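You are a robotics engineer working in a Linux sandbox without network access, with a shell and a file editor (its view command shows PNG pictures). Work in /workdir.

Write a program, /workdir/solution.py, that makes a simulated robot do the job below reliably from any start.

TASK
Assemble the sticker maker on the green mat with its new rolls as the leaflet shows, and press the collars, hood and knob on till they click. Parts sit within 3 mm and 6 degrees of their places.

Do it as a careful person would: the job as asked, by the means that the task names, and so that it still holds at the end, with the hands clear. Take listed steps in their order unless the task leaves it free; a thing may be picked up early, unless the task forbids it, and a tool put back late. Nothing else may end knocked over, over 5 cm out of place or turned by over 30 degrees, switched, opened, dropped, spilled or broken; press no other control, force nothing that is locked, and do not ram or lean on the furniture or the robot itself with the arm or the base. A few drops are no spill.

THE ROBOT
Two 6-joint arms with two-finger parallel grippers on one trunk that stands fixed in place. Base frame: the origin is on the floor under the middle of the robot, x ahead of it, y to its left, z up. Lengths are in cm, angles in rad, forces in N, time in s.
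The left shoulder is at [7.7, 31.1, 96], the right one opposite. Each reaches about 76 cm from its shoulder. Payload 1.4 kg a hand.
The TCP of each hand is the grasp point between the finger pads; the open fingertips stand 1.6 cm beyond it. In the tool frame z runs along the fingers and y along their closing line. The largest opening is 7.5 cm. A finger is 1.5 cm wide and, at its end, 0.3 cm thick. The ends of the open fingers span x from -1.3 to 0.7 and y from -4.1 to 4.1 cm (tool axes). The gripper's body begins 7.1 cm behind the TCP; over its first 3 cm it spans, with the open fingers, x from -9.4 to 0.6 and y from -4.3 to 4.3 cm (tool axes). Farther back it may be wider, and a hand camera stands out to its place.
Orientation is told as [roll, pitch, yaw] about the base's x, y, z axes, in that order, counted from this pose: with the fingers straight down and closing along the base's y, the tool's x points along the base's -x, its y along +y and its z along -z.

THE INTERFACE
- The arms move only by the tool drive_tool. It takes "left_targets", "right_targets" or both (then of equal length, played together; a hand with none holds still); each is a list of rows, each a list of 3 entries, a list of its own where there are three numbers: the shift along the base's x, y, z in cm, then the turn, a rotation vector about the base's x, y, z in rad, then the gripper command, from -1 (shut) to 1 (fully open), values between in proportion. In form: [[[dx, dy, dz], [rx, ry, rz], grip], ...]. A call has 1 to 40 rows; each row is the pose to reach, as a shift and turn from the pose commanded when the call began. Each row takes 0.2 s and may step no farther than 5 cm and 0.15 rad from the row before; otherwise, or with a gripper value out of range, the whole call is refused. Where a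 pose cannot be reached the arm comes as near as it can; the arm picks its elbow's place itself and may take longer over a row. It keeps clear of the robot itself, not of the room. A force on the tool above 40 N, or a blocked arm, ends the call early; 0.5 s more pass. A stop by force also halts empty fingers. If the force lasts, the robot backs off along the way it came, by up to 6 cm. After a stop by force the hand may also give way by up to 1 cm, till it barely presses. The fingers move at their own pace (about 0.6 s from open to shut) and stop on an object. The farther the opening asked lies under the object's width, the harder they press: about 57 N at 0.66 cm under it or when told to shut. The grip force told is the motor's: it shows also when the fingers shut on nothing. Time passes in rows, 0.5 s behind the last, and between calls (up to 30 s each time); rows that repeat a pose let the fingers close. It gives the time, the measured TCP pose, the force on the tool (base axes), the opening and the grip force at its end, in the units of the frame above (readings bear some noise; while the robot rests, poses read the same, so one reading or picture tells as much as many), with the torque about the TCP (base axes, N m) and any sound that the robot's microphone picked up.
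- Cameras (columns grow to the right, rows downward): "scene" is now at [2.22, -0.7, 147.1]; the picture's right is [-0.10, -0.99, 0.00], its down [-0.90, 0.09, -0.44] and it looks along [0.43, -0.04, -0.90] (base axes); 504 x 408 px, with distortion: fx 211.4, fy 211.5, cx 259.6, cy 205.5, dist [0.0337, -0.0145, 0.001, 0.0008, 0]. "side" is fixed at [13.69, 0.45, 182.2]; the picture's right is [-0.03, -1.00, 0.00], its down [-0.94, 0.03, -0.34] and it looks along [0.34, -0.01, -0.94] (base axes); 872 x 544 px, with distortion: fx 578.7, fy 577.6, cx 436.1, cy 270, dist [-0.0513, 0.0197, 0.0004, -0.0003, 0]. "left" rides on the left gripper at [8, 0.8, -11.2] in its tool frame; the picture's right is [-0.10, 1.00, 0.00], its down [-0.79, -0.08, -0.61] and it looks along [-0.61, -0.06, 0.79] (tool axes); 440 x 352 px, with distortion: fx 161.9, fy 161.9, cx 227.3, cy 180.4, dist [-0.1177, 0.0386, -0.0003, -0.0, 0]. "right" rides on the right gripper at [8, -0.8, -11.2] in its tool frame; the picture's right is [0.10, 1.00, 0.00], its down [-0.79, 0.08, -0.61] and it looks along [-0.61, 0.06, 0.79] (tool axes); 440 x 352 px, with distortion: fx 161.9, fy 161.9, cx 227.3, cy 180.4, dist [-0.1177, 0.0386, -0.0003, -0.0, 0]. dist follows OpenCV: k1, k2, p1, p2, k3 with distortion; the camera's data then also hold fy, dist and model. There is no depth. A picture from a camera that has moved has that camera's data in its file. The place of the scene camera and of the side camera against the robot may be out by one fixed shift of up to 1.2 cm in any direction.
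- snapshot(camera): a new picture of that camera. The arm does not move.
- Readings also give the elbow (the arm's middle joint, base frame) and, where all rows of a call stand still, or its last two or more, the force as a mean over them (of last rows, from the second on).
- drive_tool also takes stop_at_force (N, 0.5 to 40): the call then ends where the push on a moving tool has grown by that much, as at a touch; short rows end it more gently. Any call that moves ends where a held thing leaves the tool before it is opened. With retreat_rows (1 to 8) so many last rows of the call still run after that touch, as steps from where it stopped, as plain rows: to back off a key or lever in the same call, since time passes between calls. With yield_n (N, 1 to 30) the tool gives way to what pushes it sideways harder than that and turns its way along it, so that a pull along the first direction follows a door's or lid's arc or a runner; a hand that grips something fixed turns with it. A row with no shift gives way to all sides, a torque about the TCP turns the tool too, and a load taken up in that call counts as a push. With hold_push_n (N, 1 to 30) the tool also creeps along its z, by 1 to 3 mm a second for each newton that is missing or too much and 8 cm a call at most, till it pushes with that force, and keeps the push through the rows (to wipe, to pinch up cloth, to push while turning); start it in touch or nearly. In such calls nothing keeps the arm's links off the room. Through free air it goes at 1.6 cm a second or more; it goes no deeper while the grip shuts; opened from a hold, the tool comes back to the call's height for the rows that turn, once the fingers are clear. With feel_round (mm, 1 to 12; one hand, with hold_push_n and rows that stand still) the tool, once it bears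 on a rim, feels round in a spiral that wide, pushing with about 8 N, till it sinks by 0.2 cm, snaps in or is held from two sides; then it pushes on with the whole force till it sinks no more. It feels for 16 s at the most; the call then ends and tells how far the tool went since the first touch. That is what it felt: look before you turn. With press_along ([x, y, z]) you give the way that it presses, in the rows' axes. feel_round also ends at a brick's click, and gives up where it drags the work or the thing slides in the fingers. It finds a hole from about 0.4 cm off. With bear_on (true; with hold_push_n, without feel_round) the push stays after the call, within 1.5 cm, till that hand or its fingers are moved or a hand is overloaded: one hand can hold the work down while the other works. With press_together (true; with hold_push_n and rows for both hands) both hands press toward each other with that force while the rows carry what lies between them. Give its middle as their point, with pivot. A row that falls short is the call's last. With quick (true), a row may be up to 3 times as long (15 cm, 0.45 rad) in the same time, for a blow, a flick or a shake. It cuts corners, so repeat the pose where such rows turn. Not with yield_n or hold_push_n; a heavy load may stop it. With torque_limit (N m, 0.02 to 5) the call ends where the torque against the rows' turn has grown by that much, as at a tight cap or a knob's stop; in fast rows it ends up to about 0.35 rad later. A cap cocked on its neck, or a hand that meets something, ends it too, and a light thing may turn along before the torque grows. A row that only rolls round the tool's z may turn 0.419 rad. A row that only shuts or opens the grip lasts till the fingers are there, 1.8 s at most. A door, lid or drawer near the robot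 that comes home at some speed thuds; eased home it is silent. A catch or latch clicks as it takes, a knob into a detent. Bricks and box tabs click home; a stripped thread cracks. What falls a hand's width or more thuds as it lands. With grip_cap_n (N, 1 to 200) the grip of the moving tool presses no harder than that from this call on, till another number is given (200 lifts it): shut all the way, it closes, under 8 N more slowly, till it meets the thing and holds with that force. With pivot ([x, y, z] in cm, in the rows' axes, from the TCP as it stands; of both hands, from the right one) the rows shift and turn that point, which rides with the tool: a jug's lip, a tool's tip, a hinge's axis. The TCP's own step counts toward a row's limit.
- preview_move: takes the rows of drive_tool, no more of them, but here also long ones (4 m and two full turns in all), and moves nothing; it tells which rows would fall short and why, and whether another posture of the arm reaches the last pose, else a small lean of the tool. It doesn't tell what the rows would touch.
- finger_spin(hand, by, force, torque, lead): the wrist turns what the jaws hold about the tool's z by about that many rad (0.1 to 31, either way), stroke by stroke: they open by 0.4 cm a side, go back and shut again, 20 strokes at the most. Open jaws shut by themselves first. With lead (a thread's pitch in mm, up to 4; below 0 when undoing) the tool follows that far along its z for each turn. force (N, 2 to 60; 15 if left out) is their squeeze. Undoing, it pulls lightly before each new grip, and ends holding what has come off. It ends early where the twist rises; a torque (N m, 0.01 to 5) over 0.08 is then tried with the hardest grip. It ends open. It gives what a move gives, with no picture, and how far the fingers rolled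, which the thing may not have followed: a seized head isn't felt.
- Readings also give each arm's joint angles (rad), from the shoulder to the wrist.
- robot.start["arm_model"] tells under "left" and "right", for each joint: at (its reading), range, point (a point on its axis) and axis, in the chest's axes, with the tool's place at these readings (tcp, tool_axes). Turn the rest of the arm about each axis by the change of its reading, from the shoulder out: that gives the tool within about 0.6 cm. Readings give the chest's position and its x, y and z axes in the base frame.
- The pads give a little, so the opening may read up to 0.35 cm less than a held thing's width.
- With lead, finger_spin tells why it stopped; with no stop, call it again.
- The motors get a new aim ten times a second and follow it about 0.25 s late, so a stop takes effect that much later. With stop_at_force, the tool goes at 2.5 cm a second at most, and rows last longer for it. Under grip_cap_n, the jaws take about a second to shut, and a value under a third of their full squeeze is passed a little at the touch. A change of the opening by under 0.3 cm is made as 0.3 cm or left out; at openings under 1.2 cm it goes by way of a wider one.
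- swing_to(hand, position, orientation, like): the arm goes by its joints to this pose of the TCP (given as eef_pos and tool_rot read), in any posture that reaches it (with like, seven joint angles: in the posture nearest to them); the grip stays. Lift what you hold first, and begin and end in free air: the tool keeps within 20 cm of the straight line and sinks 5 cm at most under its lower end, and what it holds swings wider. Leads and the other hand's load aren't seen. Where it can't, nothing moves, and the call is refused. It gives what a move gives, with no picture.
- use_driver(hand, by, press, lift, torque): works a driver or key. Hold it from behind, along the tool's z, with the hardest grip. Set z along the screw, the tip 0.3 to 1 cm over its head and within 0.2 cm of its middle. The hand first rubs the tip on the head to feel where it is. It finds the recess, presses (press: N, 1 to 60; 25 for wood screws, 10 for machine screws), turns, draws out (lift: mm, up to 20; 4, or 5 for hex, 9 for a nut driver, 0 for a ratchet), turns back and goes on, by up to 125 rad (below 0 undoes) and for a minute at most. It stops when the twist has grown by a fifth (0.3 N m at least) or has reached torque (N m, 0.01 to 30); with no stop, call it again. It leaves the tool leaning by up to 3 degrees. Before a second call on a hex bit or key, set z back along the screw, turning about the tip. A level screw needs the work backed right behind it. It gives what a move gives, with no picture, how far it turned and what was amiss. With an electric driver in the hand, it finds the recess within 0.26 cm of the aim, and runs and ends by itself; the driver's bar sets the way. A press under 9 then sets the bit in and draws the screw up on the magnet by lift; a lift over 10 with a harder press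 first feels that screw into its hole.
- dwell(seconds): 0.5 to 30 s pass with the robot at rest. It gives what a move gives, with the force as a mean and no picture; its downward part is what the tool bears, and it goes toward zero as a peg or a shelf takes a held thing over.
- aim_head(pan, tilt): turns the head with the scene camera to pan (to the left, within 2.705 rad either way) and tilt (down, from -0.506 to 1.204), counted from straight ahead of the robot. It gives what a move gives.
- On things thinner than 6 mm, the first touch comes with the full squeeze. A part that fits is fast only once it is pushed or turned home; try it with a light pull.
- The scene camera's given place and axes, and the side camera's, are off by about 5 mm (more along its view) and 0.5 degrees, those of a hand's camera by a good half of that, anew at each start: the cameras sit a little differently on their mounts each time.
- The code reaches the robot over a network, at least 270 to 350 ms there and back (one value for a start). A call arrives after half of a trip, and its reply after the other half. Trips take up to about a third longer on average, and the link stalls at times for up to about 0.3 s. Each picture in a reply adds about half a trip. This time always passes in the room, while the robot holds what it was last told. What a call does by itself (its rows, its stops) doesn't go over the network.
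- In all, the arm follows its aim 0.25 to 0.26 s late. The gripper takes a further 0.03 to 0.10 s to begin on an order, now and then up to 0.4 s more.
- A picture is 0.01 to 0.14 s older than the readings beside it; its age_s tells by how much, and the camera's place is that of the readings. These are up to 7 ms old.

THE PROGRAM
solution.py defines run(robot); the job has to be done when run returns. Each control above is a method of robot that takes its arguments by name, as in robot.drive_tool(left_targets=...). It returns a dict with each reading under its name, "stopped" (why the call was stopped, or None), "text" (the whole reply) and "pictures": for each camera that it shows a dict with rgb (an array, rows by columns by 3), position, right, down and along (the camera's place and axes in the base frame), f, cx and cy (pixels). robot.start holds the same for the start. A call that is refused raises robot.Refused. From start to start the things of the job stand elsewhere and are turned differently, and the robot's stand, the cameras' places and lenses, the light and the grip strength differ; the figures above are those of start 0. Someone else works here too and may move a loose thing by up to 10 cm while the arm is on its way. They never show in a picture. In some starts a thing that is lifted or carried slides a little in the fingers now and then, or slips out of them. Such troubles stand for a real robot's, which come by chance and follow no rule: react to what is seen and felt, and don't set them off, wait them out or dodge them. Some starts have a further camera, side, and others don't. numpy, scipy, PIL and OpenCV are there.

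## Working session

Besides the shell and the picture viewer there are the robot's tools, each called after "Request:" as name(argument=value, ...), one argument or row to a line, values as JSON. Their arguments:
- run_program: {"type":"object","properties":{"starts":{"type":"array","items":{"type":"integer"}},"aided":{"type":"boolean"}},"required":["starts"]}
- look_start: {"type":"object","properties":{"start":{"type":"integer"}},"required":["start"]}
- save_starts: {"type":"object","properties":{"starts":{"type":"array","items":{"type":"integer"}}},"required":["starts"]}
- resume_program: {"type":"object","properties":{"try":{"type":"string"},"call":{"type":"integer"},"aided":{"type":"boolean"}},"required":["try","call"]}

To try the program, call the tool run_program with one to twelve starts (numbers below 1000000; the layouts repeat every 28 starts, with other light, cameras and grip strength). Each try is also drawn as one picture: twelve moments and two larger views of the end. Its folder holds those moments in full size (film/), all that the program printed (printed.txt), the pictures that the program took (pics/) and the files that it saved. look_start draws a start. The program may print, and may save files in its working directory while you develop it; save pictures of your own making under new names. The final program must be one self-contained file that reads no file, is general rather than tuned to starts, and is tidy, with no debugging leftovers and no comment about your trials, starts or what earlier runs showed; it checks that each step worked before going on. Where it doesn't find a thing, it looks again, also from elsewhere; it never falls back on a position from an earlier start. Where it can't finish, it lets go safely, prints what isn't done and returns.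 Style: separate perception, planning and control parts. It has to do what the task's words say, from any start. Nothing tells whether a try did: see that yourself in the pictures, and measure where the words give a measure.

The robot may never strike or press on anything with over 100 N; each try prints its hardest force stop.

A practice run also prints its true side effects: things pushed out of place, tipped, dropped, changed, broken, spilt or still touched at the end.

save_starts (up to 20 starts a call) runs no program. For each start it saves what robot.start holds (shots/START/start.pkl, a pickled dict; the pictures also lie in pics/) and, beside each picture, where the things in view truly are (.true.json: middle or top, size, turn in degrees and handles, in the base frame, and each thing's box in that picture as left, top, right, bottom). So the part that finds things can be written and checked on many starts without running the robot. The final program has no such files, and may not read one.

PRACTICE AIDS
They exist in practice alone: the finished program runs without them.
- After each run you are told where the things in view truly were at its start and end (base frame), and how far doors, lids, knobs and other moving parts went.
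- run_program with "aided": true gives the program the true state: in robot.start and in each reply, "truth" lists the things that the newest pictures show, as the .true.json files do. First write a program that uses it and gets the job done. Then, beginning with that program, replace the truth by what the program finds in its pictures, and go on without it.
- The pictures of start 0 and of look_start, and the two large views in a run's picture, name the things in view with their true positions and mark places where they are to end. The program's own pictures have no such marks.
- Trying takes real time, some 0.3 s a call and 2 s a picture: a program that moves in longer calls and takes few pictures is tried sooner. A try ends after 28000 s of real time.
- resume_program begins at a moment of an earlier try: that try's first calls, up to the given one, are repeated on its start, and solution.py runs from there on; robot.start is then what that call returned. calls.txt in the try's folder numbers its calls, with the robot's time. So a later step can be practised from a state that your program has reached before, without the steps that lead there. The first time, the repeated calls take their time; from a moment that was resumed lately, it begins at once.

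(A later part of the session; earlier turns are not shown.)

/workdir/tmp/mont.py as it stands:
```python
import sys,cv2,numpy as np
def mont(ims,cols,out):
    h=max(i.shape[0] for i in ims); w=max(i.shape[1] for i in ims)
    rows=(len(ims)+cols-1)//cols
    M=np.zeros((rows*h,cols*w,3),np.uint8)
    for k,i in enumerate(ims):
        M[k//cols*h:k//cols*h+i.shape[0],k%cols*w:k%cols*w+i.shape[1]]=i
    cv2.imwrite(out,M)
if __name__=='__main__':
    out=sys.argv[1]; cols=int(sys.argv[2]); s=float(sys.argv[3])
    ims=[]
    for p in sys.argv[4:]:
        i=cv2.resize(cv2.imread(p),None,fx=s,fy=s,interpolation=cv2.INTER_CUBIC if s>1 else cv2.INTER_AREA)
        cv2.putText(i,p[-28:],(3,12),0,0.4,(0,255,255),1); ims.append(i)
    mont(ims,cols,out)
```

```bash
cd /workdir; cat src/40_finding.py
```

```text
# =============================================================================================
# Perception: finding the parts
# =============================================================================================

# Colours as hue range (degrees) and least saturation, once the mat has given the white balance.
HUES = {'mat': (180, 230, .2), 'wood': (280, 330, .2), 'pink': (0, 30, .3), 'purple': (38, 70, .35),
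        'blue': (110, 165, .17), 'green': (215, 245, .5), 'yellow': (265, 290, .6), 'orange': (291, 315, .6)}
LABELS = {name: k + 1 for k, name in enumerate([*HUES, 'white', 'grey'])}
GREY_AGAINST_MAT = np.array([.33, .17])
PAINT = {'base': [('pink', SHAPES['base'][:1])],
         'hood': [('pink', [HOOD_BAR]), ('grey', [HOOD_SHELL])],
         'adhesive roll': [('orange', SHAPES['adhesive roll'])],
         'backing roll': [('blue', SHAPES['backing roll'])],
         'spool': [('green', SHAPES['spool'])],
         'knob': [('purple', SHAPES['knob'])],
         'guide': [('yellow', [SHAPES['guide'][0]._replace(low=HOLDER.high)])],
         'collar': [('white', SHAPES['collar'])],
         'roller': [('grey', SHAPES['roller'])]}
# Heights over the ground at which a part's colour is looked for, and the blob's radius there.
SLICES = {'base': ([1.], 7.), 'hood': ([6.3], 1.2), 'adhesive roll': ([2.], 2.5),
          'backing roll': ([2.], 2.5), 'spool': ([2.1], 1.6), 'knob': ([1.], 1.6),
          'guide': ([2.6, .2], 1.), 'collar': ([.6], 1.2), 'roller': ([1.], 1.1)}
ROUND = ('roller', 'spool', 'adhesive roll', 'backing roll', 'collar', 'knob')
SAME_BOTH_WAYS_UP = ('roller', 'adhesive roll', 'backing roll', 'collar', 'guide')
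LARGE = ('base', 'hood')
SEARCH_AREA = ((-20., 24.), (-50., 50.))


def middle_of(kind):
    return UP * max(solid.high for solid in SHAPES[kind]) / 2


def colour_labels(view, mat_colour):
    light = np.log(cv2.GaussianBlur(view.rgb, (0, 0), .6) + np.float32(10)) - np.log(mat_colour + 10)
    red, blue = np.moveaxis(light[..., [0, 2]] - light[..., 1:2] - GREY_AGAINST_MAT, -1, 0)
    hue, saturation = np.degrees(np.arctan2(blue, red)) % 360, np.hypot(red, blue)
    labels = np.zeros(hue.shape, np.uint8)
    labels[(saturation < .17) & (light.mean(2) > .45)] = LABELS['white']
    labels[(saturation < .17) & (light.mean(2) < .35)] = LABELS['grey']
    for name, (low, high, least) in HUES.items():
        labels[(hue > low) & (hue < high) & (saturation > least)] = LABELS[name]
    return labels


def silhouette(view, things):
    """Mask of the pixels that the things, given as (shape, pose), may cover."""
    mask = np.zeros(view.blocked.shape, np.uint8)
    for shape, frame in things:
        for solid in shape:
            points = apply(frame, volume_points([solid], 2., -.25))
            local = apply(inverse(view.frame), points)
            points = points[local[:, 2] > .45 * length(local)]
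            if len(points) > 2:
                cv2.fillConvexPoly(mask, cv2.convexHull(np.round(view.project(points)).astype(np.int32)), 1)
    return mask > 0


def colour_votes(sights, colour, points):
    """How much the points are seen in the colour, and how much they are seen at all.

    A sight is a view with a mask of the pixels that tell nothing.
    """
    hits, seen = np.zeros((2,) + points.shape[:-1])
    for view, unknown in sights:
        offset, uv = points - view.eye, view.project(points)
        far = length(offset)
        shown = view.shows(uv, 1) & (offset @ view.frame[:3, 2] > .45 * far) & (offset[..., 2] < -.2 * far)
        columns, rows = np.moveaxis(np.where(shown[..., None], uv + .5, 0).astype(int), -1, 0)
        weight = (shown & ~unknown[rows, columns]) * np.minimum((25 / far) ** 2, 1)
        label = view.labels[rows, columns]
        hit, bare = label == LABELS[colour], (label == LABELS['mat']) | (label == LABELS['wood'])
        seen += weight * np.where(hit | bare, 1, .3)
        hits += weight * hit
    return hits, seen


def colour_match(kind, frames, sights):
    """The share of the part that is seen in its colour, for a stack of poses."""
    shares = []
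    for colour, solids in PAINT[kind]:
        size = max(2 * max(solid[2:-2]) for solid in solids)
        local = volume_points(solids, max(.8, size / 11), .15)
        hits, seen = colour_votes(sights, colour, apply(frames, local))
        shares.append(hits.sum(1) / (seen.sum(1) + .05 * len(local)))
    return np.mean(shares, 0)


def ground_height(points, things):
    """Height of the table, the mat or a large flat part under each point."""
    height = np.where((abs(points[..., :2]) <= MAT_HALF).all(-1), 0, -MAT_THICKNESS)
    for shape, frame in things:
        slab = shape[0]
        if isinstance(slab, Box) and slab.half_y > 5:
            local = (points[..., :2] - frame[:2, 3]) @ frame[:2, :2]
            height = np.where((abs(local) <= slab[2:4]).all(-1), frame[2, 3] + slab.high, height)
    return height


def rested(kind, turns, spots, things):
    """Poses in which the part, turned so and with its middle over the spots, touches the ground."""
    local = volume_points(SHAPES[kind][:3], 3. if kind in LARGE else .6) - middle_of(kind)
    points = apply(pose(turns, np.c_[spots, np.zeros(len(spots))]), local)
    height = (ground_height(points, things) - points[..., 2]).max(1)
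    return pose(turns, np.c_[spots, height] - turns @ middle_of(kind))


def resting_turns(kind, spot):
    """The ways in which a part may rest at a spot: upright, lying, or leaning on the mat's edge."""
    half_turn = about(2, np.radians(np.arange(0, 180, 15)))
    if kind in LARGE:
        return [half_turn]
    lying = half_turn @ about(0, np.pi / 2)
    if kind not in SAME_BOTH_WAYS_UP or kind == 'guide':
        lying = np.r_[lying, about(2, np.pi) @ lying]
    if kind == 'guide':
        return [half_turn, lying]
    families = [np.eye(3)[None], lying]
    for axis in (0, 1):
        if abs(abs(spot[axis]) - MAT_HALF[axis]) < 3.5:
            hinge = np.cross(UP, np.eye(3)[axis] * np.sign(spot[axis]))
            families += [rotation(np.outer(np.radians(leans), hinge)) for leans in ((12, 18, 24), (31, 38, 46))]
    return families


def likely_spots(kind, sights, things, count):
    """Places where the views agree on a blob of the part's colour and size."""
    cell, (heights, radius) = .4, SLICES[kind]
    grid = np.stack(np.meshgrid(*(np.arange(*span, cell) for span in SEARCH_AREA), [0.], indexing='ij'), -1)[:, :, 0]
    ground, score = ground_height(grid, things), 0
    for height in heights:
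        hits, seen = colour_votes(sights, PAINT[kind][0][0], grid + UP * (ground + height)[..., None])
        share = hits / (seen + .1)
        inner, outer = (cv2.GaussianBlur(share, (0, 0), k * radius / cell) for k in (.5, 1.5))
        score = np.maximum(score, inner - outer)
    reach = 2 * int(1.2 * radius / cell) + 1
    peaks = (score == cv2.dilate(score, np.ones((reach, reach), np.uint8))) & (score > max(.06, .35 * score.max()))
    return grid[peaks][np.argsort(-score[peaks])[:count], :2]


def closest_sights(sights, point, count=6):
    def nearness(sight):
        view, unknown = sight
        uv = view.project(point)
        shown = view.shows(uv) and not unknown[int(uv[1]), int(uv[0])]
        return (.1 + shown) * max(unit(point - view.eye) @ view.frame[:3, 2] - .45, 0) ** .3 / length(point - view.eye)
    return sorted(sights, key=nearness, reverse=True)[:count]


def colour_pose(kind, turns, spot, sights, things):
    """The pose near a spot, turned in about one of these ways, that fills the part's colour best."""
    spots = np.tile(spot, (len(turns), 1))
    moves = np.mgrid[-1:2, -1:2, -1:2].reshape(3, -1).T[np.argsort(np.arange(27) != 13)]
    for step, keep in ((.8, 4), (.7, 3), (.5, 2), (.3, 2), (.2, 1), (.1, 1)):
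        tried_turns = (about(2, moves[:, 2] * step * .15) @ turns[:, None]).reshape(-1, 3, 3)
        tried_spots = (spots[:, None] + moves[:, :2] * step).reshape(-1, 2)
        frames = rested(kind, tried_turns, tried_spots, things)
        match = colour_match(kind, frames, sights).reshape(len(turns), -1)
        kept = np.argsort(-match.max(1))[:keep]
        best = kept * len(moves) + match.argmax(1)[kept]
        turns, spots = tried_turns[best], tried_spots[best]
    return frames[best[0]], match.max()


def is_upright(frame):
    return tilt_of(frame) < .05


def refined(shape, frame, views, things, reaches=(3, 2, 1.5, 1.5), free=False):
    """Fits a resting part to the edges. Unless it leans or is set free, it stays flat on its ground."""
    opaque = [thing for thing in things if thing[0] is not SHAPES['hood']]
    flat = abs(np.sin(2 * tilt_of(frame))) < .06 and not free
    doubt = np.array([1, 1, .002, .0005, .0005, .3] if flat else [.5, .5, .2, .15, .15, .3])
    return fit_edges(shape, frame, views, doubt, opaque, reaches, .4 if shape[0][2] > 5 else .25)


def sights_for(kind, views, things):
    """The views, each with the pixels that other things cover. The base's plate hides nothing."""
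    if kind != 'hood':
        things = [(SPINDLES + SPINDLE_STUBS if shape is SHAPES['base'] else shape, frame) for shape, frame in things]
    return [(view, silhouette(view, things)) for view in views]


def find_part(kind, views, things, furniture=()):
    """The likeliest pose of a part of this kind beside the known things, and a score up to 1."""
    sights, wide = sights_for(kind, views, things), (5, 4, 3, 2, 1.5, 1.5)
    best_score, best_frame = 0., None
    for spot in likely_spots(kind, sights, things, 4):
        near = closest_sights(sights, np.r_[spot, 1.])
        close_views = [view for view, _ in near]

        def score_of(fit):
            return fit.support * (1 + 2 * colour_match(kind, fit.frame[None], near)[0]) / 3 * min(fit.count / 15, 1)

        guesses = [colour_pose(kind, turns, spot, near, things) for turns in resting_turns(kind, spot)]
        frames = [frame for frame, match in guesses if match > .3]
        if kind in LARGE:
            frames += [frame @ flat_pose(0, 0, yaw=np.pi) for frame in frames]
        fits = [refined(SHAPES[kind], frame, close_views, things, wide) for frame in frames]
        if not fits:
            continue
        fit = max(fits, key=lambda fit: score_of(fit) + .04 * is_upright(fit.frame))
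        freed = refined(SHAPES[kind], fit.frame, close_views, things, wide, free=True)
        if score_of(freed) > score_of(fit) + .1:
            fit = freed
        middle = apply(fit.frame, middle_of(kind))
        if score_of(fit) > best_score and middle[0] > SEARCH_AREA[0][0] and distance(middle, furniture) > .6:
            best_score, best_frame = score_of(fit), fit.frame
    return best_frame, best_score


def find_leaflet(views):
    """The leaflet as a slab that leans back from its white foot behind the mat, or None."""
    xs, ys = np.arange(MAT_HALF[0] + 2, 34, .5), np.arange(-60, 60, .5)
    grid = np.stack(np.meshgrid(xs, ys, [-MAT_THICKNESS], indexing='ij'), -1)[:, :, 0]
    hits, seen = colour_votes([(view, view.blocked) for view in views], 'white', grid)
    paper = cv2.morphologyEx((hits > .4 * seen + .02).astype(np.uint8), cv2.MORPH_OPEN, np.ones((3, 9), np.uint8))
    if paper.sum() < 100:
        return None
    front = np.argmax(paper.any(1))
    span = ys[paper[front:front + 8].any(0)]
    sheet = Box(1., 0, 1., max(np.ptp(span) / 2, 21.), -1., 30.)
    return [sheet], pose(about(1, .38), (xs[front] - .5, (span[0] + span[-1]) / 2, -MAT_THICKNESS))


def fit_in_hand(kind, held, view, mount, others, slack=1.):
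    """Fits a held part in the tool's frame, where the pads leave it free in their plane alone."""
    from_world = mount @ inverse(view.frame)
    view = copy(view)
    view.frame = mount
    others = [(shape, from_world @ frame) for shape, frame in others if shape is not SHAPES['hood']]
    doubt = np.array([.3, .03, .3, .01, .1, .01]) * slack
    reaches = (6, 4, 3, 2, 1.5, 1.5) if slack > .5 else (1.5, 1.5)
    return fit_edges(SHAPES[kind], held, [view], doubt, others, reaches, .5 if kind in LARGE else .2)


# ---- What is known of the table ----

KIT = ['base', 'hood', 'adhesive roll', 'backing roll', 'spool', 'knob', 'guide', 'collar', 'collar',
       'roller', 'roller']
GROUND = [([Box(0, 0, 200., 200., -20., -MAT_THICKNESS), Box(0, 0, *MAT_HALF, -20., 0)], np.eye(4))]


class Part:
    """A part of the kit. It lies at frame, or sits on the base at seat, or is held or lost."""

    def __init__(self, kind):
        self.kind, self.shape = kind, SHAPES[kind]
        self.frame = self.seat = self.last_seen = None
        self.held = False
        self.valid_from, self.inspected, self.searches = 0, None, 0

    @property
    def lost(self):
        return self.frame is None and self.seat is None and not self.held


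class Scene:
    """The parts, the furniture and the views that they are known from."""

    def __init__(self):
        self.parts = [Part(kind) for kind in KIT]
        self.base = self.parts[0]
        self.furniture = [([HOLDER], HOLDER_POSE)]
        self.views = []

    def frame_of(self, part):
        if part.seat is None or self.base.frame is None:
            return part.frame
        return self.base.frame @ part.seat

    def things(self, *without):
        frames = [(part, self.frame_of(part)) for part in self.parts if part not in without]
        return [(part.shape, frame) for part, frame in frames if frame is not None]

    def obstacles(self, *without):
        return self.things(*without) + self.furniture + GROUND

    def assembly(self):
        """The shape of the base with the opaque parts that sit on it."""
        solids = list(self.base.shape)
        for part in self.parts:
            if part.seat is not None and part.kind != 'hood':
                x, y, z = part.seat[:3, 3]
                solids += [s._replace(x=s.x + x, y=s.y + y, low=s.low + z, high=s.high + z) for s in part.shape]
        return solids

    def lose(self, part, point=None):
        """Forgets where a part is, and that the views so far could tell."""
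        part.last_seen = apply(self.frame_of(part), middle_of(part.kind)) if point is None else point
        self.set_down(part, None)

    def set_down(self, part, frame):
        part.frame, part.seat, part.held, part.valid_from = frame, None, False, len(self.views)

    def add(self, view):
        """Takes in a view, and loses the parts that it should show and does not."""
        missing = [part for part in self.parts if part.frame is not None and self.denies(view, part)]
        for part in missing:
            print('The %s is no longer where it was.' % part.kind)
            self.lose(part)
        self.views.append(view)

    def denies(self, view, part):
        colour, solids = PAINT[part.kind][0]
        points = apply(part.frame, volume_points(solids, 2. if part.kind == 'base' else .8, .3))
        if length(points.mean(0) - view.eye) > 36 or view.shows(view.project(points)).mean() < .5:
            return False
        hits, seen = colour_votes(sights_for(part.kind, [view], self.things(part)), colour, points)
        return (seen > 0).mean() > .5 and hits.sum() < (.6 if part.kind == 'base' else .3) * seen.sum()

    def find(self, part):
        """Looks for a part in the views that are still valid for it."""
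        views = self.views[part.valid_from:][-16:]
        frame, score = find_part(part.kind, views, self.things(part), self.furniture) if views else (None, 0)
        if score > (.27 if part.kind == 'hood' else .42):
            part.frame = frame
            return True
        return False
```

```bash
cd /workdir; cat src/50_planning.py
```

```text
# =============================================================================================
# Planning: how to hold a part, and by which stations it gets to its seat
# =============================================================================================

# The seat is in the base's frame. At entry above it the part meets its pin, and above clear it
# is free of its neighbours too.
Step = namedtuple('Step', 'kind seat entry clear clicks')
STEPS = ([Step('roller', flat_pose(p.x, p.y, PLATE_TOP), 3.35, 3.8, False) for p in ROLLER_PINS]
         + [Step('guide', flat_pose(SLOT.x, SLOT.y, PLATE_TOP), 1.08, 1.08, False),
            Step('spool', flat_pose(SPOOL_PIN.x, SPOOL_PIN.y, PLATE_TOP), 2.55, 2.65, False)]
         + [Step(kind, flat_pose(s.x, s.y, PLATE_TOP), 3.85, 3.85, False)
            for kind, s in zip(('adhesive roll', 'backing roll'), SPINDLES)]
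         + [Step('collar', flat_pose(s.x, s.y, s.high), .85, .85, True) for s in SPINDLES]
         + [Step('hood', flat_pose(0, 0, PLATE_TOP), .7, 1.3, True),
            Step('knob', flat_pose(SPOOL_PIN.x, SPOOL_PIN.y, PLATE_TOP + SPOOL_STUB.low), 1., 1., True)])

# A place to grip. The point lies by depth beyond the TCP, the fingertips stay above the floor,
# and the yaws (degrees) turn the closing line away from the part's y axis.
Handle = namedtuple('Handle', 'point yaws width depth floor cost')
ROLL_HANDLES = [Handle((0, 0, 2.6), [0], 5., .5, .3, 0)]
HANDLES = {
    'roller': [Handle((0, 0, 2.7), [0], 2., .6, .3, 0), Handle((0, 0, 3.1), [0], 2., 1.1, .3, .4),
               Handle((0, 0, 2.3), [0], 2., 1.1, .3, .6)],
    'guide': [Handle((0, 0, 2.9), [90, 270], 3.4, .6, .3, 0)],
    'spool': [Handle((0, 0, 4.55), [0], 4.2, .6, .3, 0), Handle((0, 0, 2.6), [0], 2.38, .9, .6, 1.)],
    'adhesive roll': ROLL_HANDLES,
    'backing roll': ROLL_HANDLES,
    'collar': [Handle((0, 0, .7), [0], 2.36, 1.15, .27, 0)],
    'hood': [Handle((0, 0, 6.3), [90, 270], 3.86, .9, 5.6, 0), Handle((0, 0, 6.3), [0, 180], 1.26, .9, 5.6, .3)],
    'knob': [Handle((0, 0, 1.1), [0], 3.32, .9, .35, 0), Handle((0, 0, 1.4), [0], 3.32, 1.15, .35, .6)],
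    'base': [Handle((1.2, 0, 2.3), [0, 180], 2.68, 1., 1.4, 0),
             *[Handle((p.x, p.y, 2.6), range(0, 360, 30), .58, .9, 1.4, 1.) for p in ROLLER_PINS],
             *[Handle((s.x, s.y, 3.2), range(0, 360, 30), 1.2, .5, 1.4, 2.5) for s in SPINDLES]],
}
FINGER_GAP = .65
LEG_COST = 4.
MOST_LEAN = np.radians(64)

Hold = namedtuple('Hold', 'frame width cost')
Leg = namedtuple('Leg', 'arm hold take put last cost')


@lru_cache(None)
def gripper_balls(opening, side):
    """The gripper as rows of x, y, z and radius, in the tool's frame."""
    balls = []
    for z in (1.5, 1.1, .7, .3, -.2, -.8, -1.4, -2.2, -3.1, -4., -4.9, -6.3):
        low, high, thick = (np.interp(-z, -FINGER_SECTIONS[:, 0], column) for column in FINGER_SECTIONS[:, 1:].T)
        radius = min(thick / 2, .45)
        layers = np.linspace(radius, thick - radius, int(np.ceil(thick / .9)))
        xs = np.linspace(low + radius, high - radius, int((high - low) / max(.35, 2.2 * radius)) + 2)
        balls += [(x, sign * (opening / 2 + y), z, radius) for x in xs for y in layers for sign in (-1, 1)]
    balls += [(x, y, -7.6, 1.3) for x in np.linspace(-8.5, 0, 5) for y in np.linspace(-3.4, 3.4, 4)]
    balls += [(-4.4, 0, z, 3.5) for z in (-11, -14, -17)]
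    balls += [(x, .1 * x * side, -11.6, 1.2) for x in (1, 3, 5)] + [(8.3, .8 * side, -11.5, 2.)]
    return np.array(balls)


def part_balls(kind, frame):
    """A part as balls, in the frame that its pose is given in."""
    step = 1.5 if kind in LARGE else 1.
    points = apply(frame, volume_points(SHAPES[kind], step))
    return np.c_[points, np.zeros(len(points))]


def clearance(tools, balls, obstacles):
    """The least gap, up to 3 cm, between the balls and the obstacles for each pose of the tool."""
    return (distance(apply(tools, balls[:, :3]), obstacles, 3. + balls[:, 3]) - balls[:, 3]).min(-1)


@lru_cache(None)
def holds_for(kind):
    """The poses of the tool in the part's frame in which nothing but the pads touch it."""
    pitches = np.r_[-35:66:5, -135:-40:10, 75:160:10] if kind not in LARGE else np.r_[-10:56:8]
    holds = []
    for handle, pitch in product(HANDLES[kind], np.radians(pitches)):
        tips = handle.floor + (1.6 - handle.depth) * np.cos(pitch) + .6 * abs(np.sin(pitch))
        point = np.r_[handle.point[:2], max(handle.point[2], tips)]
        for turn in tool_turn(np.radians(handle.yaws), pitch):
            frame = pose(turn, point - handle.depth * turn[:, 2])
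            openings = handle.width + np.array([.4, .9, 2 * FINGER_GAP])
            if all(clearance(frame, gripper_balls(o, 0), [(SHAPES[kind], np.eye(4))]) > .12 for o in openings):
                holds.append(Hold(frame, handle.width, handle.cost))
    return holds


def lookalikes(kind, frame):
    """The poses of a part that cannot be told from this one."""
    turns = about(2, np.radians(np.arange(0, 360, 10))) if kind in ROUND else np.eye(3)[None]
    if kind == 'guide':
        turns = about(2, [0, np.pi])
    if kind in SAME_BOTH_WAYS_UP and tilt_of(frame) > 1:
        turns = np.r_[turns, turns @ about(1, np.pi)]
    return frame @ pose(turns, middle_of(kind) - turns @ middle_of(kind))


def posture_costs(arm, tools):
    """How awkward each tool pose is for the arm; infinite where it cannot be had."""
    lean, slant = np.arccos(np.clip(-tools[..., 2, 2], -1, 1)), abs(tools[..., 2, 1])
    costs = np.full(lean.shape, np.inf)
    sane = (lean < MOST_LEAN) & (slant < .37)
    q = arm.model.joints(tools[sane])
    margin = np.minimum(arm.model.margin(tools[sane]), arm.model.margin(shifted(tools[sane], 5 * UP)) + .03)
    costs[sane] = np.where(margin > .025, 1.5 * lean[sane] ** 2 + 12 * slant[sane] ** 2 + .1 * q[:, 5] ** 2
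                           + 2.5 * np.exp(-np.maximum(margin, 0) / .07), np.inf)
    return costs


def crowding_costs(tools, frames, kind, width, side, obstacles):
    """How near the hand comes to things as it goes straight down to a part at frames and shuts."""
    lifts = shifted(tools[:, None], np.outer([0, .8, 2., 3.5, 5.], UP))
    wide = gripper_balls(width + 2 * FINGER_GAP, side)
    gaps = np.minimum(clearance(lifts, wide, obstacles), clearance(lifts, gripper_balls(width, side), obstacles))
    own = clearance(inverse(frames)[:, None] @ lifts, wide, [(SHAPES[kind], np.eye(4))]).min(1)
    costs = 4 * np.exp(-np.maximum(gaps[:, 1:].min(1), 0) / .3)
    return np.where((gaps.min(1) > .08) & (own > .15), costs, np.inf)


class Station:
    """A place where a part is taken or put, in any of several poses, and what each hold costs there.

    The costs leave out crowding until they are checked.
    """

    def __init__(self, kind, frames, arms, holds, obstacles, extra=0., weight=1.):
        self.kind, self.frames, self.arms, self.holds, self.obstacles = kind, frames, arms, holds, obstacles
        tools = frames @ np.array([hold.frame for hold in holds])[:, None]
        self.each = np.array([weight * posture_costs(arm, tools) + extra for arm in arms])
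        self.costs = self.each.min(-1)
        self.checked = np.zeros(self.costs.shape, bool)

    def check(self, choice):
        """Makes the cost of one arm and hold exact; tells whether it already was."""
        if self.checked[choice]:
            return True
        costs, hold = self.each[choice], self.holds[choice[1]]
        tried = np.flatnonzero(np.isfinite(costs))
        costs[tried] += crowding_costs(self.frames[tried] @ hold.frame, self.frames[tried], self.kind,
                                       hold.width, self.arms[choice[0]].side, self.obstacles)
        self.costs[choice], self.checked[choice] = costs.min(), True
        return False

    def best_frame(self, choice):
        return self.frames[np.argmin(self.each[choice])]


def cheapest_route(takes, puts, allowed):
    """The first leg of the cheapest way from takes[0] to puts[0]; the other stations are relays."""
    arms, holds = takes[0].arms, takes[0].holds
    hold_costs = np.array([hold.cost for hold in holds]) + LEG_COST
    take, put = (np.array([station.costs for station in stations]) for stations in (takes, puts))
    legs = (take[:, None] + put + hold_costs).min((2, 3)) + np.where(allowed, 0, np.inf)
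    while True:
        to_go, route = [legs[:, 0]], [0]
        for _ in range(2):
            to_go.append((legs + np.r_[0, to_go[-1][1:]]).min(1))
        if not np.isfinite(to_go[-1][0]):
            return None
        for rest in (to_go[1], to_go[0], np.full(len(puts), np.inf)):
            route.append(int(np.argmin(legs[route[-1]] + np.r_[0, rest[1:]])))
            if route[-1] == 0:
                break
        choices = [np.unravel_index(np.argmin(take[i] + put[j] + hold_costs), take.shape[1:])
                   for i, j in zip(route[:-1], route[1:])]
        exact = True
        for i, j, choice in zip(route[:-1], route[1:], choices):
            if not (takes[i].check(choice) and puts[j].check(choice)):
                exact, take[i], put[j] = False, takes[i].costs, puts[j].costs
                legs[i] = (take[i] + put + hold_costs).min((1, 2)) + np.where(allowed[i], 0, np.inf)
                legs[:, j] = (take + put[j] + hold_costs).min((1, 2)) + np.where(allowed[:, j], 0, np.inf)
                break
        if exact:
            first = choices[0]
            return Leg(arms[first[0]], holds[first[1]], takes[0].best_frame(first),
                       puts[route[1]].best_frame(first), route[1] == 0, to_go[-1][0])


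def free_poses(kind, turns, things, count, apart, near):
    """Roomy poses on the mat for a part, some way apart, with what each costs."""
    spots = np.mgrid[-12:13:2, -28:29:2].reshape(2, -1).T.astype(float)
    frames = rested(kind, np.repeat(turns, len(spots), 0), np.tile(spots, (len(turns), 1)), [])
    points = apply(frames, volume_points(SHAPES[kind][:1 if kind in LARGE else 3], 2.5))
    room = distance(points, things, 6.).min(1)
    rim = (MAT_HALF - abs(points[..., :2])).min((1, 2))
    middles = apply(frames, middle_of(kind))[:, :2]
    costs = np.where((room > 1.2) & (rim > (0 if kind in LARGE else 2)),
                     1.5 * np.exp(-room / 2) + .015 * length(middles - near[:2]), np.inf)
    chosen = []
    for k in np.argsort(costs)[:np.isfinite(costs).sum()]:
        rivals = [j for j in chosen if j // len(spots) == k // len(spots)]
        if len(rivals) < count and all(length(middles[k] - middles[j]) >= apart for j in rivals):
            chosen.append(k)
    return frames[chosen], costs[chosen]


def leaning_poses(kind, frames):
    """An upright round part may be let go leaning a little, as it then rights itself."""
    if kind not in ROUND or not is_upright(frames[0]):
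        return frames, np.zeros(len(frames))
    rim = np.array([-SHAPES[kind][0].radius, 0, 0])
    leans = [np.eye(4)] + [pose(about(1, angle), rim * -np.sign(angle) + about(1, angle) @ rim * np.sign(angle))
                           for angle in (.1, .2)]
    return np.concatenate([frames @ lean for lean in leans]), np.repeat([0, 1.5, 3.], len(frames))


def relay_poses(scene, part, near, standing):
    """Where a part may be set down on the way: upright, and also lying if it does not stand yet."""
    things = scene.things(part) + scene.furniture
    if part.kind == 'guide':
        return [], []
    if part.kind in LARGE:
        return free_poses(part.kind, about(2, np.radians(np.arange(0, 360, 30))), things, 3, 8., near)
    frames, costs = free_poses(part.kind, np.eye(3)[None], things, 24, 5.5, near)
    if not standing:
        turns = about(2, np.radians(np.arange(0, 360, 45))) @ about(0, np.pi / 2)
        lying, lying_costs = free_poses(part.kind, turns, things, 5, 9., near)
        frames, costs = np.r_[frames, lying], np.r_[costs, lying_costs]
    return frames, costs


def plan_leg(scene, part, goals, arms, goal_costs=0.):
    """The next carry that brings a part toward one of the goal poses, or None."""
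    kind, holds, obstacles = part.kind, holds_for(part.kind), scene.obstacles(part)
    takes = [Station(kind, lookalikes(kind, part.frame), arms, holds, obstacles)]
    puts = [Station(kind, goals, arms, holds, obstacles, goal_costs, 1.3)]
    sure = is_upright(part.frame) or kind not in ROUND
    direct = cheapest_route(takes, puts, np.array([[sure]]))
    if direct and direct.cost < 2 * LEG_COST + 1 or kind == 'base':
        return direct
    near = (part.frame[:3, 3] + goals[0, :3, 3]) / 2
    upright = [sure]
    for frame, cost in zip(*relay_poses(scene, part, near, tilt_of(part.frame) < 1)):
        frames = lookalikes(kind, frame)
        takes.append(Station(kind, frames, arms, holds, obstacles))
        frames, extra = leaning_poses(kind, frames)
        puts.append(Station(kind, frames, arms, holds, obstacles, extra + cost))
        upright.append(is_upright(frame))
    allowed = np.ones((len(takes), len(puts)), bool)
    allowed[:, 0] = upright
    return cheapest_route(takes, puts, allowed)


def plan_held(scene, part, goals, arm, hold, goal_costs=0.):
    """The best of the goal poses for a part that is already in the hand, or None."""
    station = Station(part.kind, goals, [arm], [hold], scene.obstacles(part), goal_costs)
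    station.check((0, 0))
    return station.best_frame((0, 0)) if np.isfinite(station.costs[0, 0]) else None


def base_goals(scene, arms):
    """Poses, with costs, to which the base is worth moving as it overhangs the mat or lies far off."""
    pins = np.array([step.seat[:3, 3] for step in STEPS])
    shoulders = np.array([apply(arm.model.from_base, shoulder(arm.side)) for arm in arms])

    def strain(frames):
        points = apply(frames, pins)[..., :2]
        reach = length(points[..., None, :] - shoulders[:, :2]).min(-1).max(-1)
        overhang = (abs(points) - MAT_HALF + 1.5).max((-1, -2))
        return .4 * np.maximum(reach - 57, 0) + 8 * (overhang > 0)

    here = scene.base.frame
    turns = about(2, yaw_of(here) + np.radians([0, -15, 15]))
    frames, costs = free_poses('base', turns, scene.things(scene.base) + scene.furniture, 99, 0., here[:3, 3])
    costs = strain(frames) + costs + .05 * length(frames[:, :2, 3] - here[:2, 3]) + abs(wrapped(yaw_of(frames) - yaw_of(here)))
    worthwhile = [k for k in np.argsort(costs)[:20] if costs[k] < strain(here) - .5]
    return frames[worthwhile], costs[worthwhile]


# ---- Free moves and viewpoints ----

def raised(tool, balls, obstacles, least):
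    """The pose straight above, by least or more, at which the hand is well clear of everything."""
    tools = shifted(tool, np.outer(least + np.arange(0, 12, .5), UP))
    return tools[np.argmax(np.r_[clearance(tools[:-1], balls, obstacles) > 1.3, True])]


def safe_route(arm, goal, balls, obstacles, lowest):
    """Poses by which the hand goes up, over everything at the least height that will do, and down."""
    best = None
    for level in lowest + np.arange(0, 20, 1.5):
        ends = np.array([shifted(end, UP * max(level - end[2, 3], 0)) for end in (arm.pose, goal)])
        tools = arm.model.rough_pose(np.linspace(*within_limits(arm.model.joints(ends)), 30))
        tools = shifted(tools, np.linspace(*(ends[:, :3, 3] - tools[[0, -1], :3, 3]), 30))
        room = clearance(tools, balls, obstacles).min()
        if best is None or room > best[0]:
            best = room, [*ends, goal]
        if room > 1.8:
            break
    return best[1]


def viewpoint(arm, target, yaw, far, balls, obstacles):
    """A pose from which the hand's camera sees the target past the fingertips, or None."""
    sight = unit(np.array([-.3, 0, 1.]))
    for pitch in np.radians(np.arange(0, 50, 4)):
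        turn = tool_turn(yaw, pitch)
        tools = pose(turn, target - (arm.mount[:3, 3] + np.outer(far + np.arange(20), sight)) @ turn.T)
        tools = tools[(tools[:, 2, 3] > (13 if far > 20 else 9)) & (clearance(tools, balls, obstacles) > 2.5)]
        if len(tools) and arm.model.margin(tools[0]) > .1:
            return tools[0]
    return None
```

```bash
cd /workdir; cat src/60_arm.py; cat dev/r_full.py dev/tools.py dev/build.py
```

```text
# =============================================================================================
# Control: one arm
# =============================================================================================

ROW_SHIFT, ROW_TURN, MOST_ROWS = 4.5, .135, 38
CORRECTION = .7  # the arm tends to overshoot in small moves
JOINT_STIFFNESS = 100 * np.array([80., 80., 80., 10., 10., 10.])  # N cm per rad


class Mishap(Exception):
    """Something did not go as planned."""


class Impasse(Exception):
    """There is no way to go on with the job."""


class ArmModel:
    """Learns from the grid how the hand's true pose differs from the pose that is read.

    The state holds joint offsets, sag under gravity, offsets of the tool and of the robot's
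    base, and a remainder that fades as the arm moves on.
    """

    LOCAL = np.array([.08] * 3 + [.003] * 3)
    SPREAD = np.r_[[.03] * 6, [3e-4] * 4, [.2] * 3, [.004] * 3, [1.3] * 3, [.01, .01, .015], LOCAL]

    def __init__(self, side, mat):
        self.side, self.from_base = side, inverse(mat)
        self.state, self.covariance = np.zeros(len(self.SPREAD)), np.diag(self.SPREAD ** 2)
        self.last = None

    def nearness(self, read):
        if self.last is None:
            return 0.
        moved = twist_between(self.last, read)
        return np.exp(-(length(moved[:3]) / 15) ** 2 - (length(moved[3:]) / .6) ** 2)

    def features(self, read):
        jac = jacobian(joints_for(read, self.side), self.side)
        jac = np.kron(np.eye(2), self.from_base[:3, :3]) @ jac
        nominal = self.from_base @ read
        world = np.eye(6)
        world[:3, 3:] = np.cross(np.eye(3), nominal[:3, 3]).T
        return np.c_[jac, jac[:, 1:5] * jac[2, 1:5], np.kron(np.eye(2), nominal[:3, :3]), world,
                     np.eye(6) * self.nearness(read)]

    def true_pose(self, read):
        return twisted(self.from_base @ read, self.features(read) @ self.state)

    def read_pose(self, true):
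        read = inverse(self.from_base) @ true
        for _ in range(3):
            read = inverse(self.from_base) @ twisted(self.from_base @ read, twist_between(self.true_pose(read), true))
        return read

    def joints(self, true):
        """Roughly the joint readings for a true pose or a stack of them."""
        offset = pose(rotation(self.state[19:22]), self.state[16:19])
        return joints_for(inverse(offset @ self.from_base) @ true, self.side) - self.state[:6]

    def margin(self, true):
        """The joints' room at a true pose or a stack, both as they are read and as the links stand."""
        q = self.joints(true)
        links = pose(self.from_base[:3, :3].T @ true[..., :3, :3], forward(q, self.side)[..., :3, 3])
        return np.minimum(joint_margin(q), joint_margin(joints_for(links, self.side)))

    def rough_pose(self, q):
        offset = pose(rotation(self.state[19:22]), self.state[16:19])
        return offset @ self.from_base @ forward(q + self.state[:6], self.side)

    def doubt(self, read):
        rows = self.features(read)[:2]
        return np.sqrt(np.diag(rows @ self.covariance @ rows.T).max() + .2 ** 2)

    def learn(self, read, true, spread):
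        fade = np.r_[np.ones(len(self.state) - 6), np.full(6, self.nearness(read))]
        self.state *= fade
        self.covariance *= np.outer(fade, fade)
        self.covariance[-6:, -6:] += np.diag(self.LOCAL ** 2 * (1.3 - fade[-1] ** 2))
        self.last = read
        rows = self.features(read)
        surprise = twist_between(self.from_base @ read, true) - rows @ self.state
        gain = self.covariance @ rows.T @ np.linalg.inv(rows @ self.covariance @ rows.T + np.diag(spread ** 2))
        self.state += gain @ surprise
        self.covariance -= gain @ rows @ self.covariance


class Arm:
    """Moves one hand to poses given in the mat's frame and takes its pictures."""

    def __init__(self, robot, name):
        self.robot, self.name, self.side = robot, name, SIDES[name]
        self.grip, self.clicks, self.mat_colour = 1., 0, None
        self.take(robot.start)
        view = View(robot.start['pictures'][name])
        self.told_mount = inverse(self.read) @ view.told
        self.mount = fit_mount(self.told_mount, [view], self.width)[0]
        self.model = ArmModel(self.side, np.eye(4))

    def take(self, reply):
        turn = Rotation.from_euler('xyz', reply[self.name + '_tool_rot']).as_matrix()
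        self.read = pose(turn @ FINGERS_DOWN, reply[self.name + '_eef_pos'])
        self.width = reply[self.name + '_grip_width']
        self.clicks += sum(line.startswith('heard') and ('snap' in line or 'click' in line)
                           for line in reply.get('text', '').splitlines())

    @property
    def pose(self):
        return self.model.true_pose(self.read)

    def drive(self, twists):
        """Plays shifts and turns, given along the base's axes from the commanded pose."""
        rows = [[list(map(float, t[:3])), list(map(float, t[3:])), self.grip] for t in twists]
        try:
            reply = self.robot.drive_tool(**{self.name + '_targets': rows})
        except self.robot.Refused as refusal:
            raise Mishap('a move was refused (%s)' % refusal)
        self.take(reply)
        if reply['stopped']:
            raise Mishap('the %s hand was stopped (%s)' % (self.name, reply['stopped']))

    def follow(self, reads):
        """Goes through read poses that lie close to one another."""
        start = self.read
        while len(reads):
            twists = []
            for read in reads[:MOST_ROWS]:
                twists.append(twist_between(start, read))
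                if length(twists[-1][3:]) > 2.6:
                    break
            self.drive(twists)
            start, reads = reads[len(twists) - 1], reads[len(twists):]

    def way_to(self, goal):
        return twist_between(self.read, self.model.read_pose(goal))

    def shift(self, twist, step, rests=2):
        """A straight move, with rows at its end in which the arm comes to rest."""
        count = int(max(length(twist[:3]) / step, length(twist[3:]) / ROW_TURN)) + 1
        self.follow([twisted(self.read, twist * min((k + 1) / count, 1)) for k in range(count + rests)])

    def move(self, goal, step=2.):
        self.shift(self.way_to(goal), step)

    def steer(self, goal, down):
        """Goes down by so much, and makes up for most of what the hand lies beside the goal."""
        twist = CORRECTION * self.way_to(goal)
        twist[2] = -down
        self.shift(twist, .3)

    def settle(self, goal, within, tries):
        """Corrects the pose, as the soft joints come to rest beside their aim. Tells what is left."""
        for left in range(tries, -1, -1):
            twist = twist_between(self.pose, goal)
            off = max(length(twist[:2]), .5 * abs(twist[2]), 7 * length(twist[3:]))
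            if off < within or not left:
                return off
            self.shift(self.way_to(goal) * (1 if off > .3 else CORRECTION), .8)

    def swing(self, goals):
        """A move by the joints through several poses."""
        joints = [joints_for(self.read, self.side)]
        joints += [within_limits(joints_for(self.model.read_pose(goal), self.side)) for goal in goals]
        rows = []
        for start, goal in zip(joints[:-1], joints[1:]):
            fine = forward(np.linspace(start, goal, 201), self.side)
            steps = np.maximum(length(np.diff(fine[:, :3, 3], axis=0)) / ROW_SHIFT,
                               length(rotvec(fine[1:, :3, :3] @ inverse(fine[:-1])[:, :3, :3])) / ROW_TURN)
            way = np.r_[0, np.cumsum(steps)]
            if way[-1] > .02:
                rows += list(fine[np.searchsorted(way, np.linspace(0, way[-1], int(way[-1] * 1.05) + 2)[1:] - 1e-9)])
        self.follow(rows)

    def lead_for(self, force, point):
        """How far the command must lead the hand for a pure force at a point, as the joints give."""
        q, to_base = joints_for(self.read, self.side), self.model.from_base[:3, :3].T
        wrench = np.r_[to_base @ force, to_base @ np.cross(point - self.pose[:3, 3], force)]
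        return twist_between(self.read, forward(q + jacobian(q, self.side).T @ wrench / JOINT_STIFFNESS, self.side))

    def aim_opening(self, opening):
        """The fingers go to this opening with the next move."""
        self.grip = float(np.clip(2 * opening / FULL_OPENING - 1, -1, 1))

    def set_opening(self, opening):
        self.aim_opening(opening)
        self.drive([np.zeros(6)])

    def look(self):
        """A picture whose camera pose comes from the grid where enough of it is in view."""
        view = View(self.robot.snapshot(camera=self.name)['pictures'][self.name])
        self.read = view.told @ inverse(self.told_mount)
        view.block_hand(self.mount, self.width)
        view.frame = self.pose @ self.mount
        doubt = self.model.doubt(self.read)
        found = register_on_grid(view, doubt)
        if found and found[1] > 4 and length(twist_between(view.frame, found[0].frame)[3:]) < .03 + .1 * doubt:
            spread = found[0].spread
            spread = np.r_[np.full(3, .02 + length(spread[:3])), np.full(3, .001 + length(spread[3:]))]
            self.model.learn(self.read, found[0].frame @ inverse(self.mount), spread)
            view.frame, view.on_grid = found[0].frame, True
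        green = mat_and_wood(cv2.medianBlur(view.rgb, 3))[0] & ~view.blocked
        if green.sum() > 1500 or self.mat_colour is None:
            self.mat_colour = np.median(view.rgb[green], 0) if green.any() else np.array([90., 125, 100])
        view.labels = colour_labels(view, self.mat_colour)
        return view
import time as _time, traceback, io, builtins
KIND={'sticker maker base':'base','adhesive roll':'adhesive roll','pinch roller':'roller','backing paper roll':'backing roll','take-up spool':'spool','exit guide':'guide','retaining collar':'collar','clear hood':'hood','winding knob':'knob'}
LOG=open('log.txt','w',buffering=1); _print=builtins.print; SPY=[None]; MAT=[None]
def log(*a): _print('%4d'%(len(SPY[0].log)-1),*a,file=LOG)
def print(*a): log('!!',*a); _print(len(SPY[0].log)-1,*a)
def mm(t): return '[%s | %s]'%(' '.join('%.1f'%x for x in t[:3]*10),' '.join('%.1f'%x for x in np.degrees(t[3:])))
def desc(T): return 'y%.0f p%.0f'%(np.degrees(np.arctan2(-T[0,1],T[1,1])),np.degrees(np.arcsin(-T[2,0])))
def terr(kind,frame):
    T=SPY[0].log[-1][2].get('truth') or []
    for n,k,r in SPY[0].log:
        if MAT[0] is not None: break
        for t in r.get('truth') or []:
            if 'board' in t['name']: MAT[0]=flat_pose(*t['centre'],np.radians(t['yaw']+90))
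    if MAT[0] is None: return ''
    c=apply(frame,middle_of(kind)); o=[(apply(inverse(MAT[0]),t['centre'])-c,t['tilt']) for t in T if KIND.get(t['name'])==kind]
    if not o: return 'T?'
    d,tl=min(o,key=lambda x:length(x[0])); return 'T(%s t%.0f/%.0f)'%(' '.join('%.1f'%x for x in d*10),tl,np.degrees(tilt_of(frame)))
class Stop(BaseException): pass
class Dev(Assembler):
    def note(s,tag,*f):
        if tag=='inhand': log('   inhand',mm(f[0]),'%.2f>%.2f/%.2f'%(f[1].support,f[2].support,f[3].seen.support),'n%d'%f[2].count,'w%.2f'%s.arm.width,terr(f[3].part.kind,s.tool_in(f[4])@f[3].frame),'' if f[4].on_grid else 'OFFGRID')
        elif tag in('refit','seated'): log('  ',tag,f[0].kind,mm(f[1]),'%.2f n%d'%(f[2].support,f[2].count),terr(f[0].kind,f[2].frame) if f[0].kind!='base' else '','' if f[3].on_grid else 'OFFGRID',*[[float(x) for x in y] for y in f[4:]])
        elif tag=='leg': l=f[1]; log('LEG',f[0].kind,l.arm.name,'c%.1f w%.1f'%(l.cost,l.hold.width),'take',desc(l.take@l.hold.frame),l.take[:2,3],'t%.0f'%np.degrees(tilt_of(l.take)),'put',desc(l.put@l.hold.frame),l.put[:2,3],'t%.0f'%np.degrees(tilt_of(l.put)),'' if l.last else 'relay')
        elif tag=='press': r=SPY[0].log[-1][2]; log('   press',f[0],r[s.arm.name+'_wrist_force'])
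        else: log('  ',tag,*[mm(x) if np.shape(x)==(6,) else x for x in f])
    def look(s):
        if len(SPY[0].log)>900: raise Stop()
        return Assembler.look(s)
VIEWS=[]; ME=[]; _look=Arm.look
def spy_look(arm):
    v=_look(arm); s=ME[0]
    VIEWS.append(dict(v.__dict__,rgb=None,labels=None,blocked=np.packbits(v.blocked),call=len(SPY[0].log)-1,arm=arm.name,mount=arm.mount,mat_colour=arm.mat_colour,width_=arm.width,load=s.load and (s.load.part.kind,s.load.frame),things=[(p.kind,s.scene.frame_of(p)) for p in s.scene.parts])); return v
Arm.look=spy_look
def run(robot):
    SPY[0]=robot=Spy(robot); t0=_time.process_time(); a=Dev(robot); ME.append(a)
    try:
        for stage in (a.assemble, lambda: a.persist(a.withdraw)):
            try: stage()
            except Impasse as e: print('Cannot go on:',e)
        print('LEFT',a.undone())
    except (Exception,Stop): print(traceback.format_exc()[-900:])
    finally:
        log('cpu %.0f'%(_time.process_time()-t0))
        for i,(n,k,r) in enumerate(robot.log):
            if n=='drive_tool' and 'reach' in r['text']: log('short',i,[l[:100] for l in r['text'].split('\n') if 'reach' in l])
        robot.save(); pickle.dump((inverse(a.arms[0].model.from_base),VIEWS),open('views.pkl','wb'))
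import pickle,glob,sys,os,time
sys.path.insert(0,'/workdir/tmp'); sys.path.insert(0,'/workdir/dev')
from lib import *
from mont import mont
np.set_printoptions(precision=2,suppress=True,linewidth=170)
KIND={'sticker maker base':'base','adhesive roll':'adhesive roll','pinch roller':'roller','backing paper roll':'backing roll','take-up spool':'spool','exit guide':'guide','retaining collar':'collar','clear hood':'hood','winding knob':'knob'}
def mkview(d):
    v=View.__new__(View); v.__dict__.update(d); return v
def load(run):
    mat,V=pickle.load(open(f'/workdir/runs/{run}/views.pkl','rb')); log=pickle.load(open(f'/workdir/runs/{run}/log.pkl','rb'))
    return mat,[mkview(d) for d in V],log
def alltruth(log):
    out=[]
    for n,k,r in log[::-1]:
        for t in r.get('truth') or []:
            if not any(o['name']==t['name'] and (length(np.array(o['centre'])-t['centre'])<1 or KIND.get(t['name']) not in('roller','collar')) for o in out): out.append(t)
    return out
def draw(v,things,ctr,s=5,half=45,step=.12,col=(255,255,0)):
    c=np.round(v.project(np.array(ctr,float))).astype(int)-half
    im=cv2.warpAffine(np.ascontiguousarray(v.rgb[...,::-1]),np.array([[s,0,-c[0]*s],[0,s,-c[1]*s]],float),(2*half*s,2*half*s),flags=cv2.INTER_CUBIC)
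    for shape,M in things:
        eye=apply(inverse(M),v.eye); P,_=edge_points(shape,eye,step); P=P[~hides(shape,P,eye)]
        for p in (v.project(apply(M,P))-c)*s:
            if abs(p).max()<5000: cv2.circle(im,tuple(np.round(p).astype(int)),0,col,1)
    return im
RUNS=['010_start1','010_start9']+['011_start%d'%s for s in (0,4,5,12,13,14,15,17,18,20,25,27)]
def truth_mat(log,mat):
    m=[t for t in alltruth(log) if 'board' in t['name']]
    return flat_pose(*m[0]['centre'],np.radians(m[0]['yaw']+90)) if m else flat_pose(55,-2,74.9)
def truth_things(log,mat):
    Mt=truth_mat(log,mat); out=[]
    for t in alltruth(log):
        if t['name'] in KIND: out.append((KIND[t['name']],apply(inverse(Mt),t['centre']),np.radians(t['yaw'])-yaw_of(Mt),t['tilt']))
    return out
def load2(run):
    mat,V=pickle.load(open(f'/workdir/runs/{run}/views.pkl','rb')); log=pickle.load(open(f'/workdir/runs/{run}/log.pkl','rb')); out={}
    for d in V:
        v=mkview(d); v.rgb=np.ascontiguousarray(log[v.call][2]['pictures'][v.arm]['rgb'],np.uint8); v.blocked=np.unpackbits(v.blocked)[:v.height*v.width].reshape(v.height,v.width)>0; out[v.call]=v
    return mat,out,log
def tr(log,call,name,mat):
    return [(apply(inverse(mat),t['centre']),t['tilt'],t['yaw']) for t in log[call][2].get('truth') or [] if name in t['name']]
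def shot(v,ctr,s=5,half=45,kinds=None):
    th=[(SHAPES[k],f) for k,f in v.things if f is not None and (kinds is None or k in kinds)]
    if v.load: th.append((SHAPES[v.load[0]],v.frame@inverse(v.mount)@v.load[1]))
    if ctr is None: ctr=(v.frame@inverse(v.mount))[:3,3]
    im=draw(v,th,ctr,s,half,.25); cv2.putText(im,str(v.call),(4,16),0,.6,(0,255,255),2); return im
import glob,sys,os
def text(upto=None):
    return ''.join(open(f).read() for f in sorted(glob.glob('/workdir/src/[0-9]*.py')))
if __name__=='__main__':
    t=text(); open('/workdir/dev/lib.py','w').write(t)
    if len(sys.argv)>1 and sys.argv[1]=='final': open('/workdir/solution.py','w').write(t.rstrip()+'\n')
    elif len(sys.argv)>1: open('/workdir/solution.py','w').write(t+'\n'+open('/workdir/dev/spy.py').read()+'\n'+open(sys.argv[1]).read())
    print(len(t.split('\n')),'lines')
```

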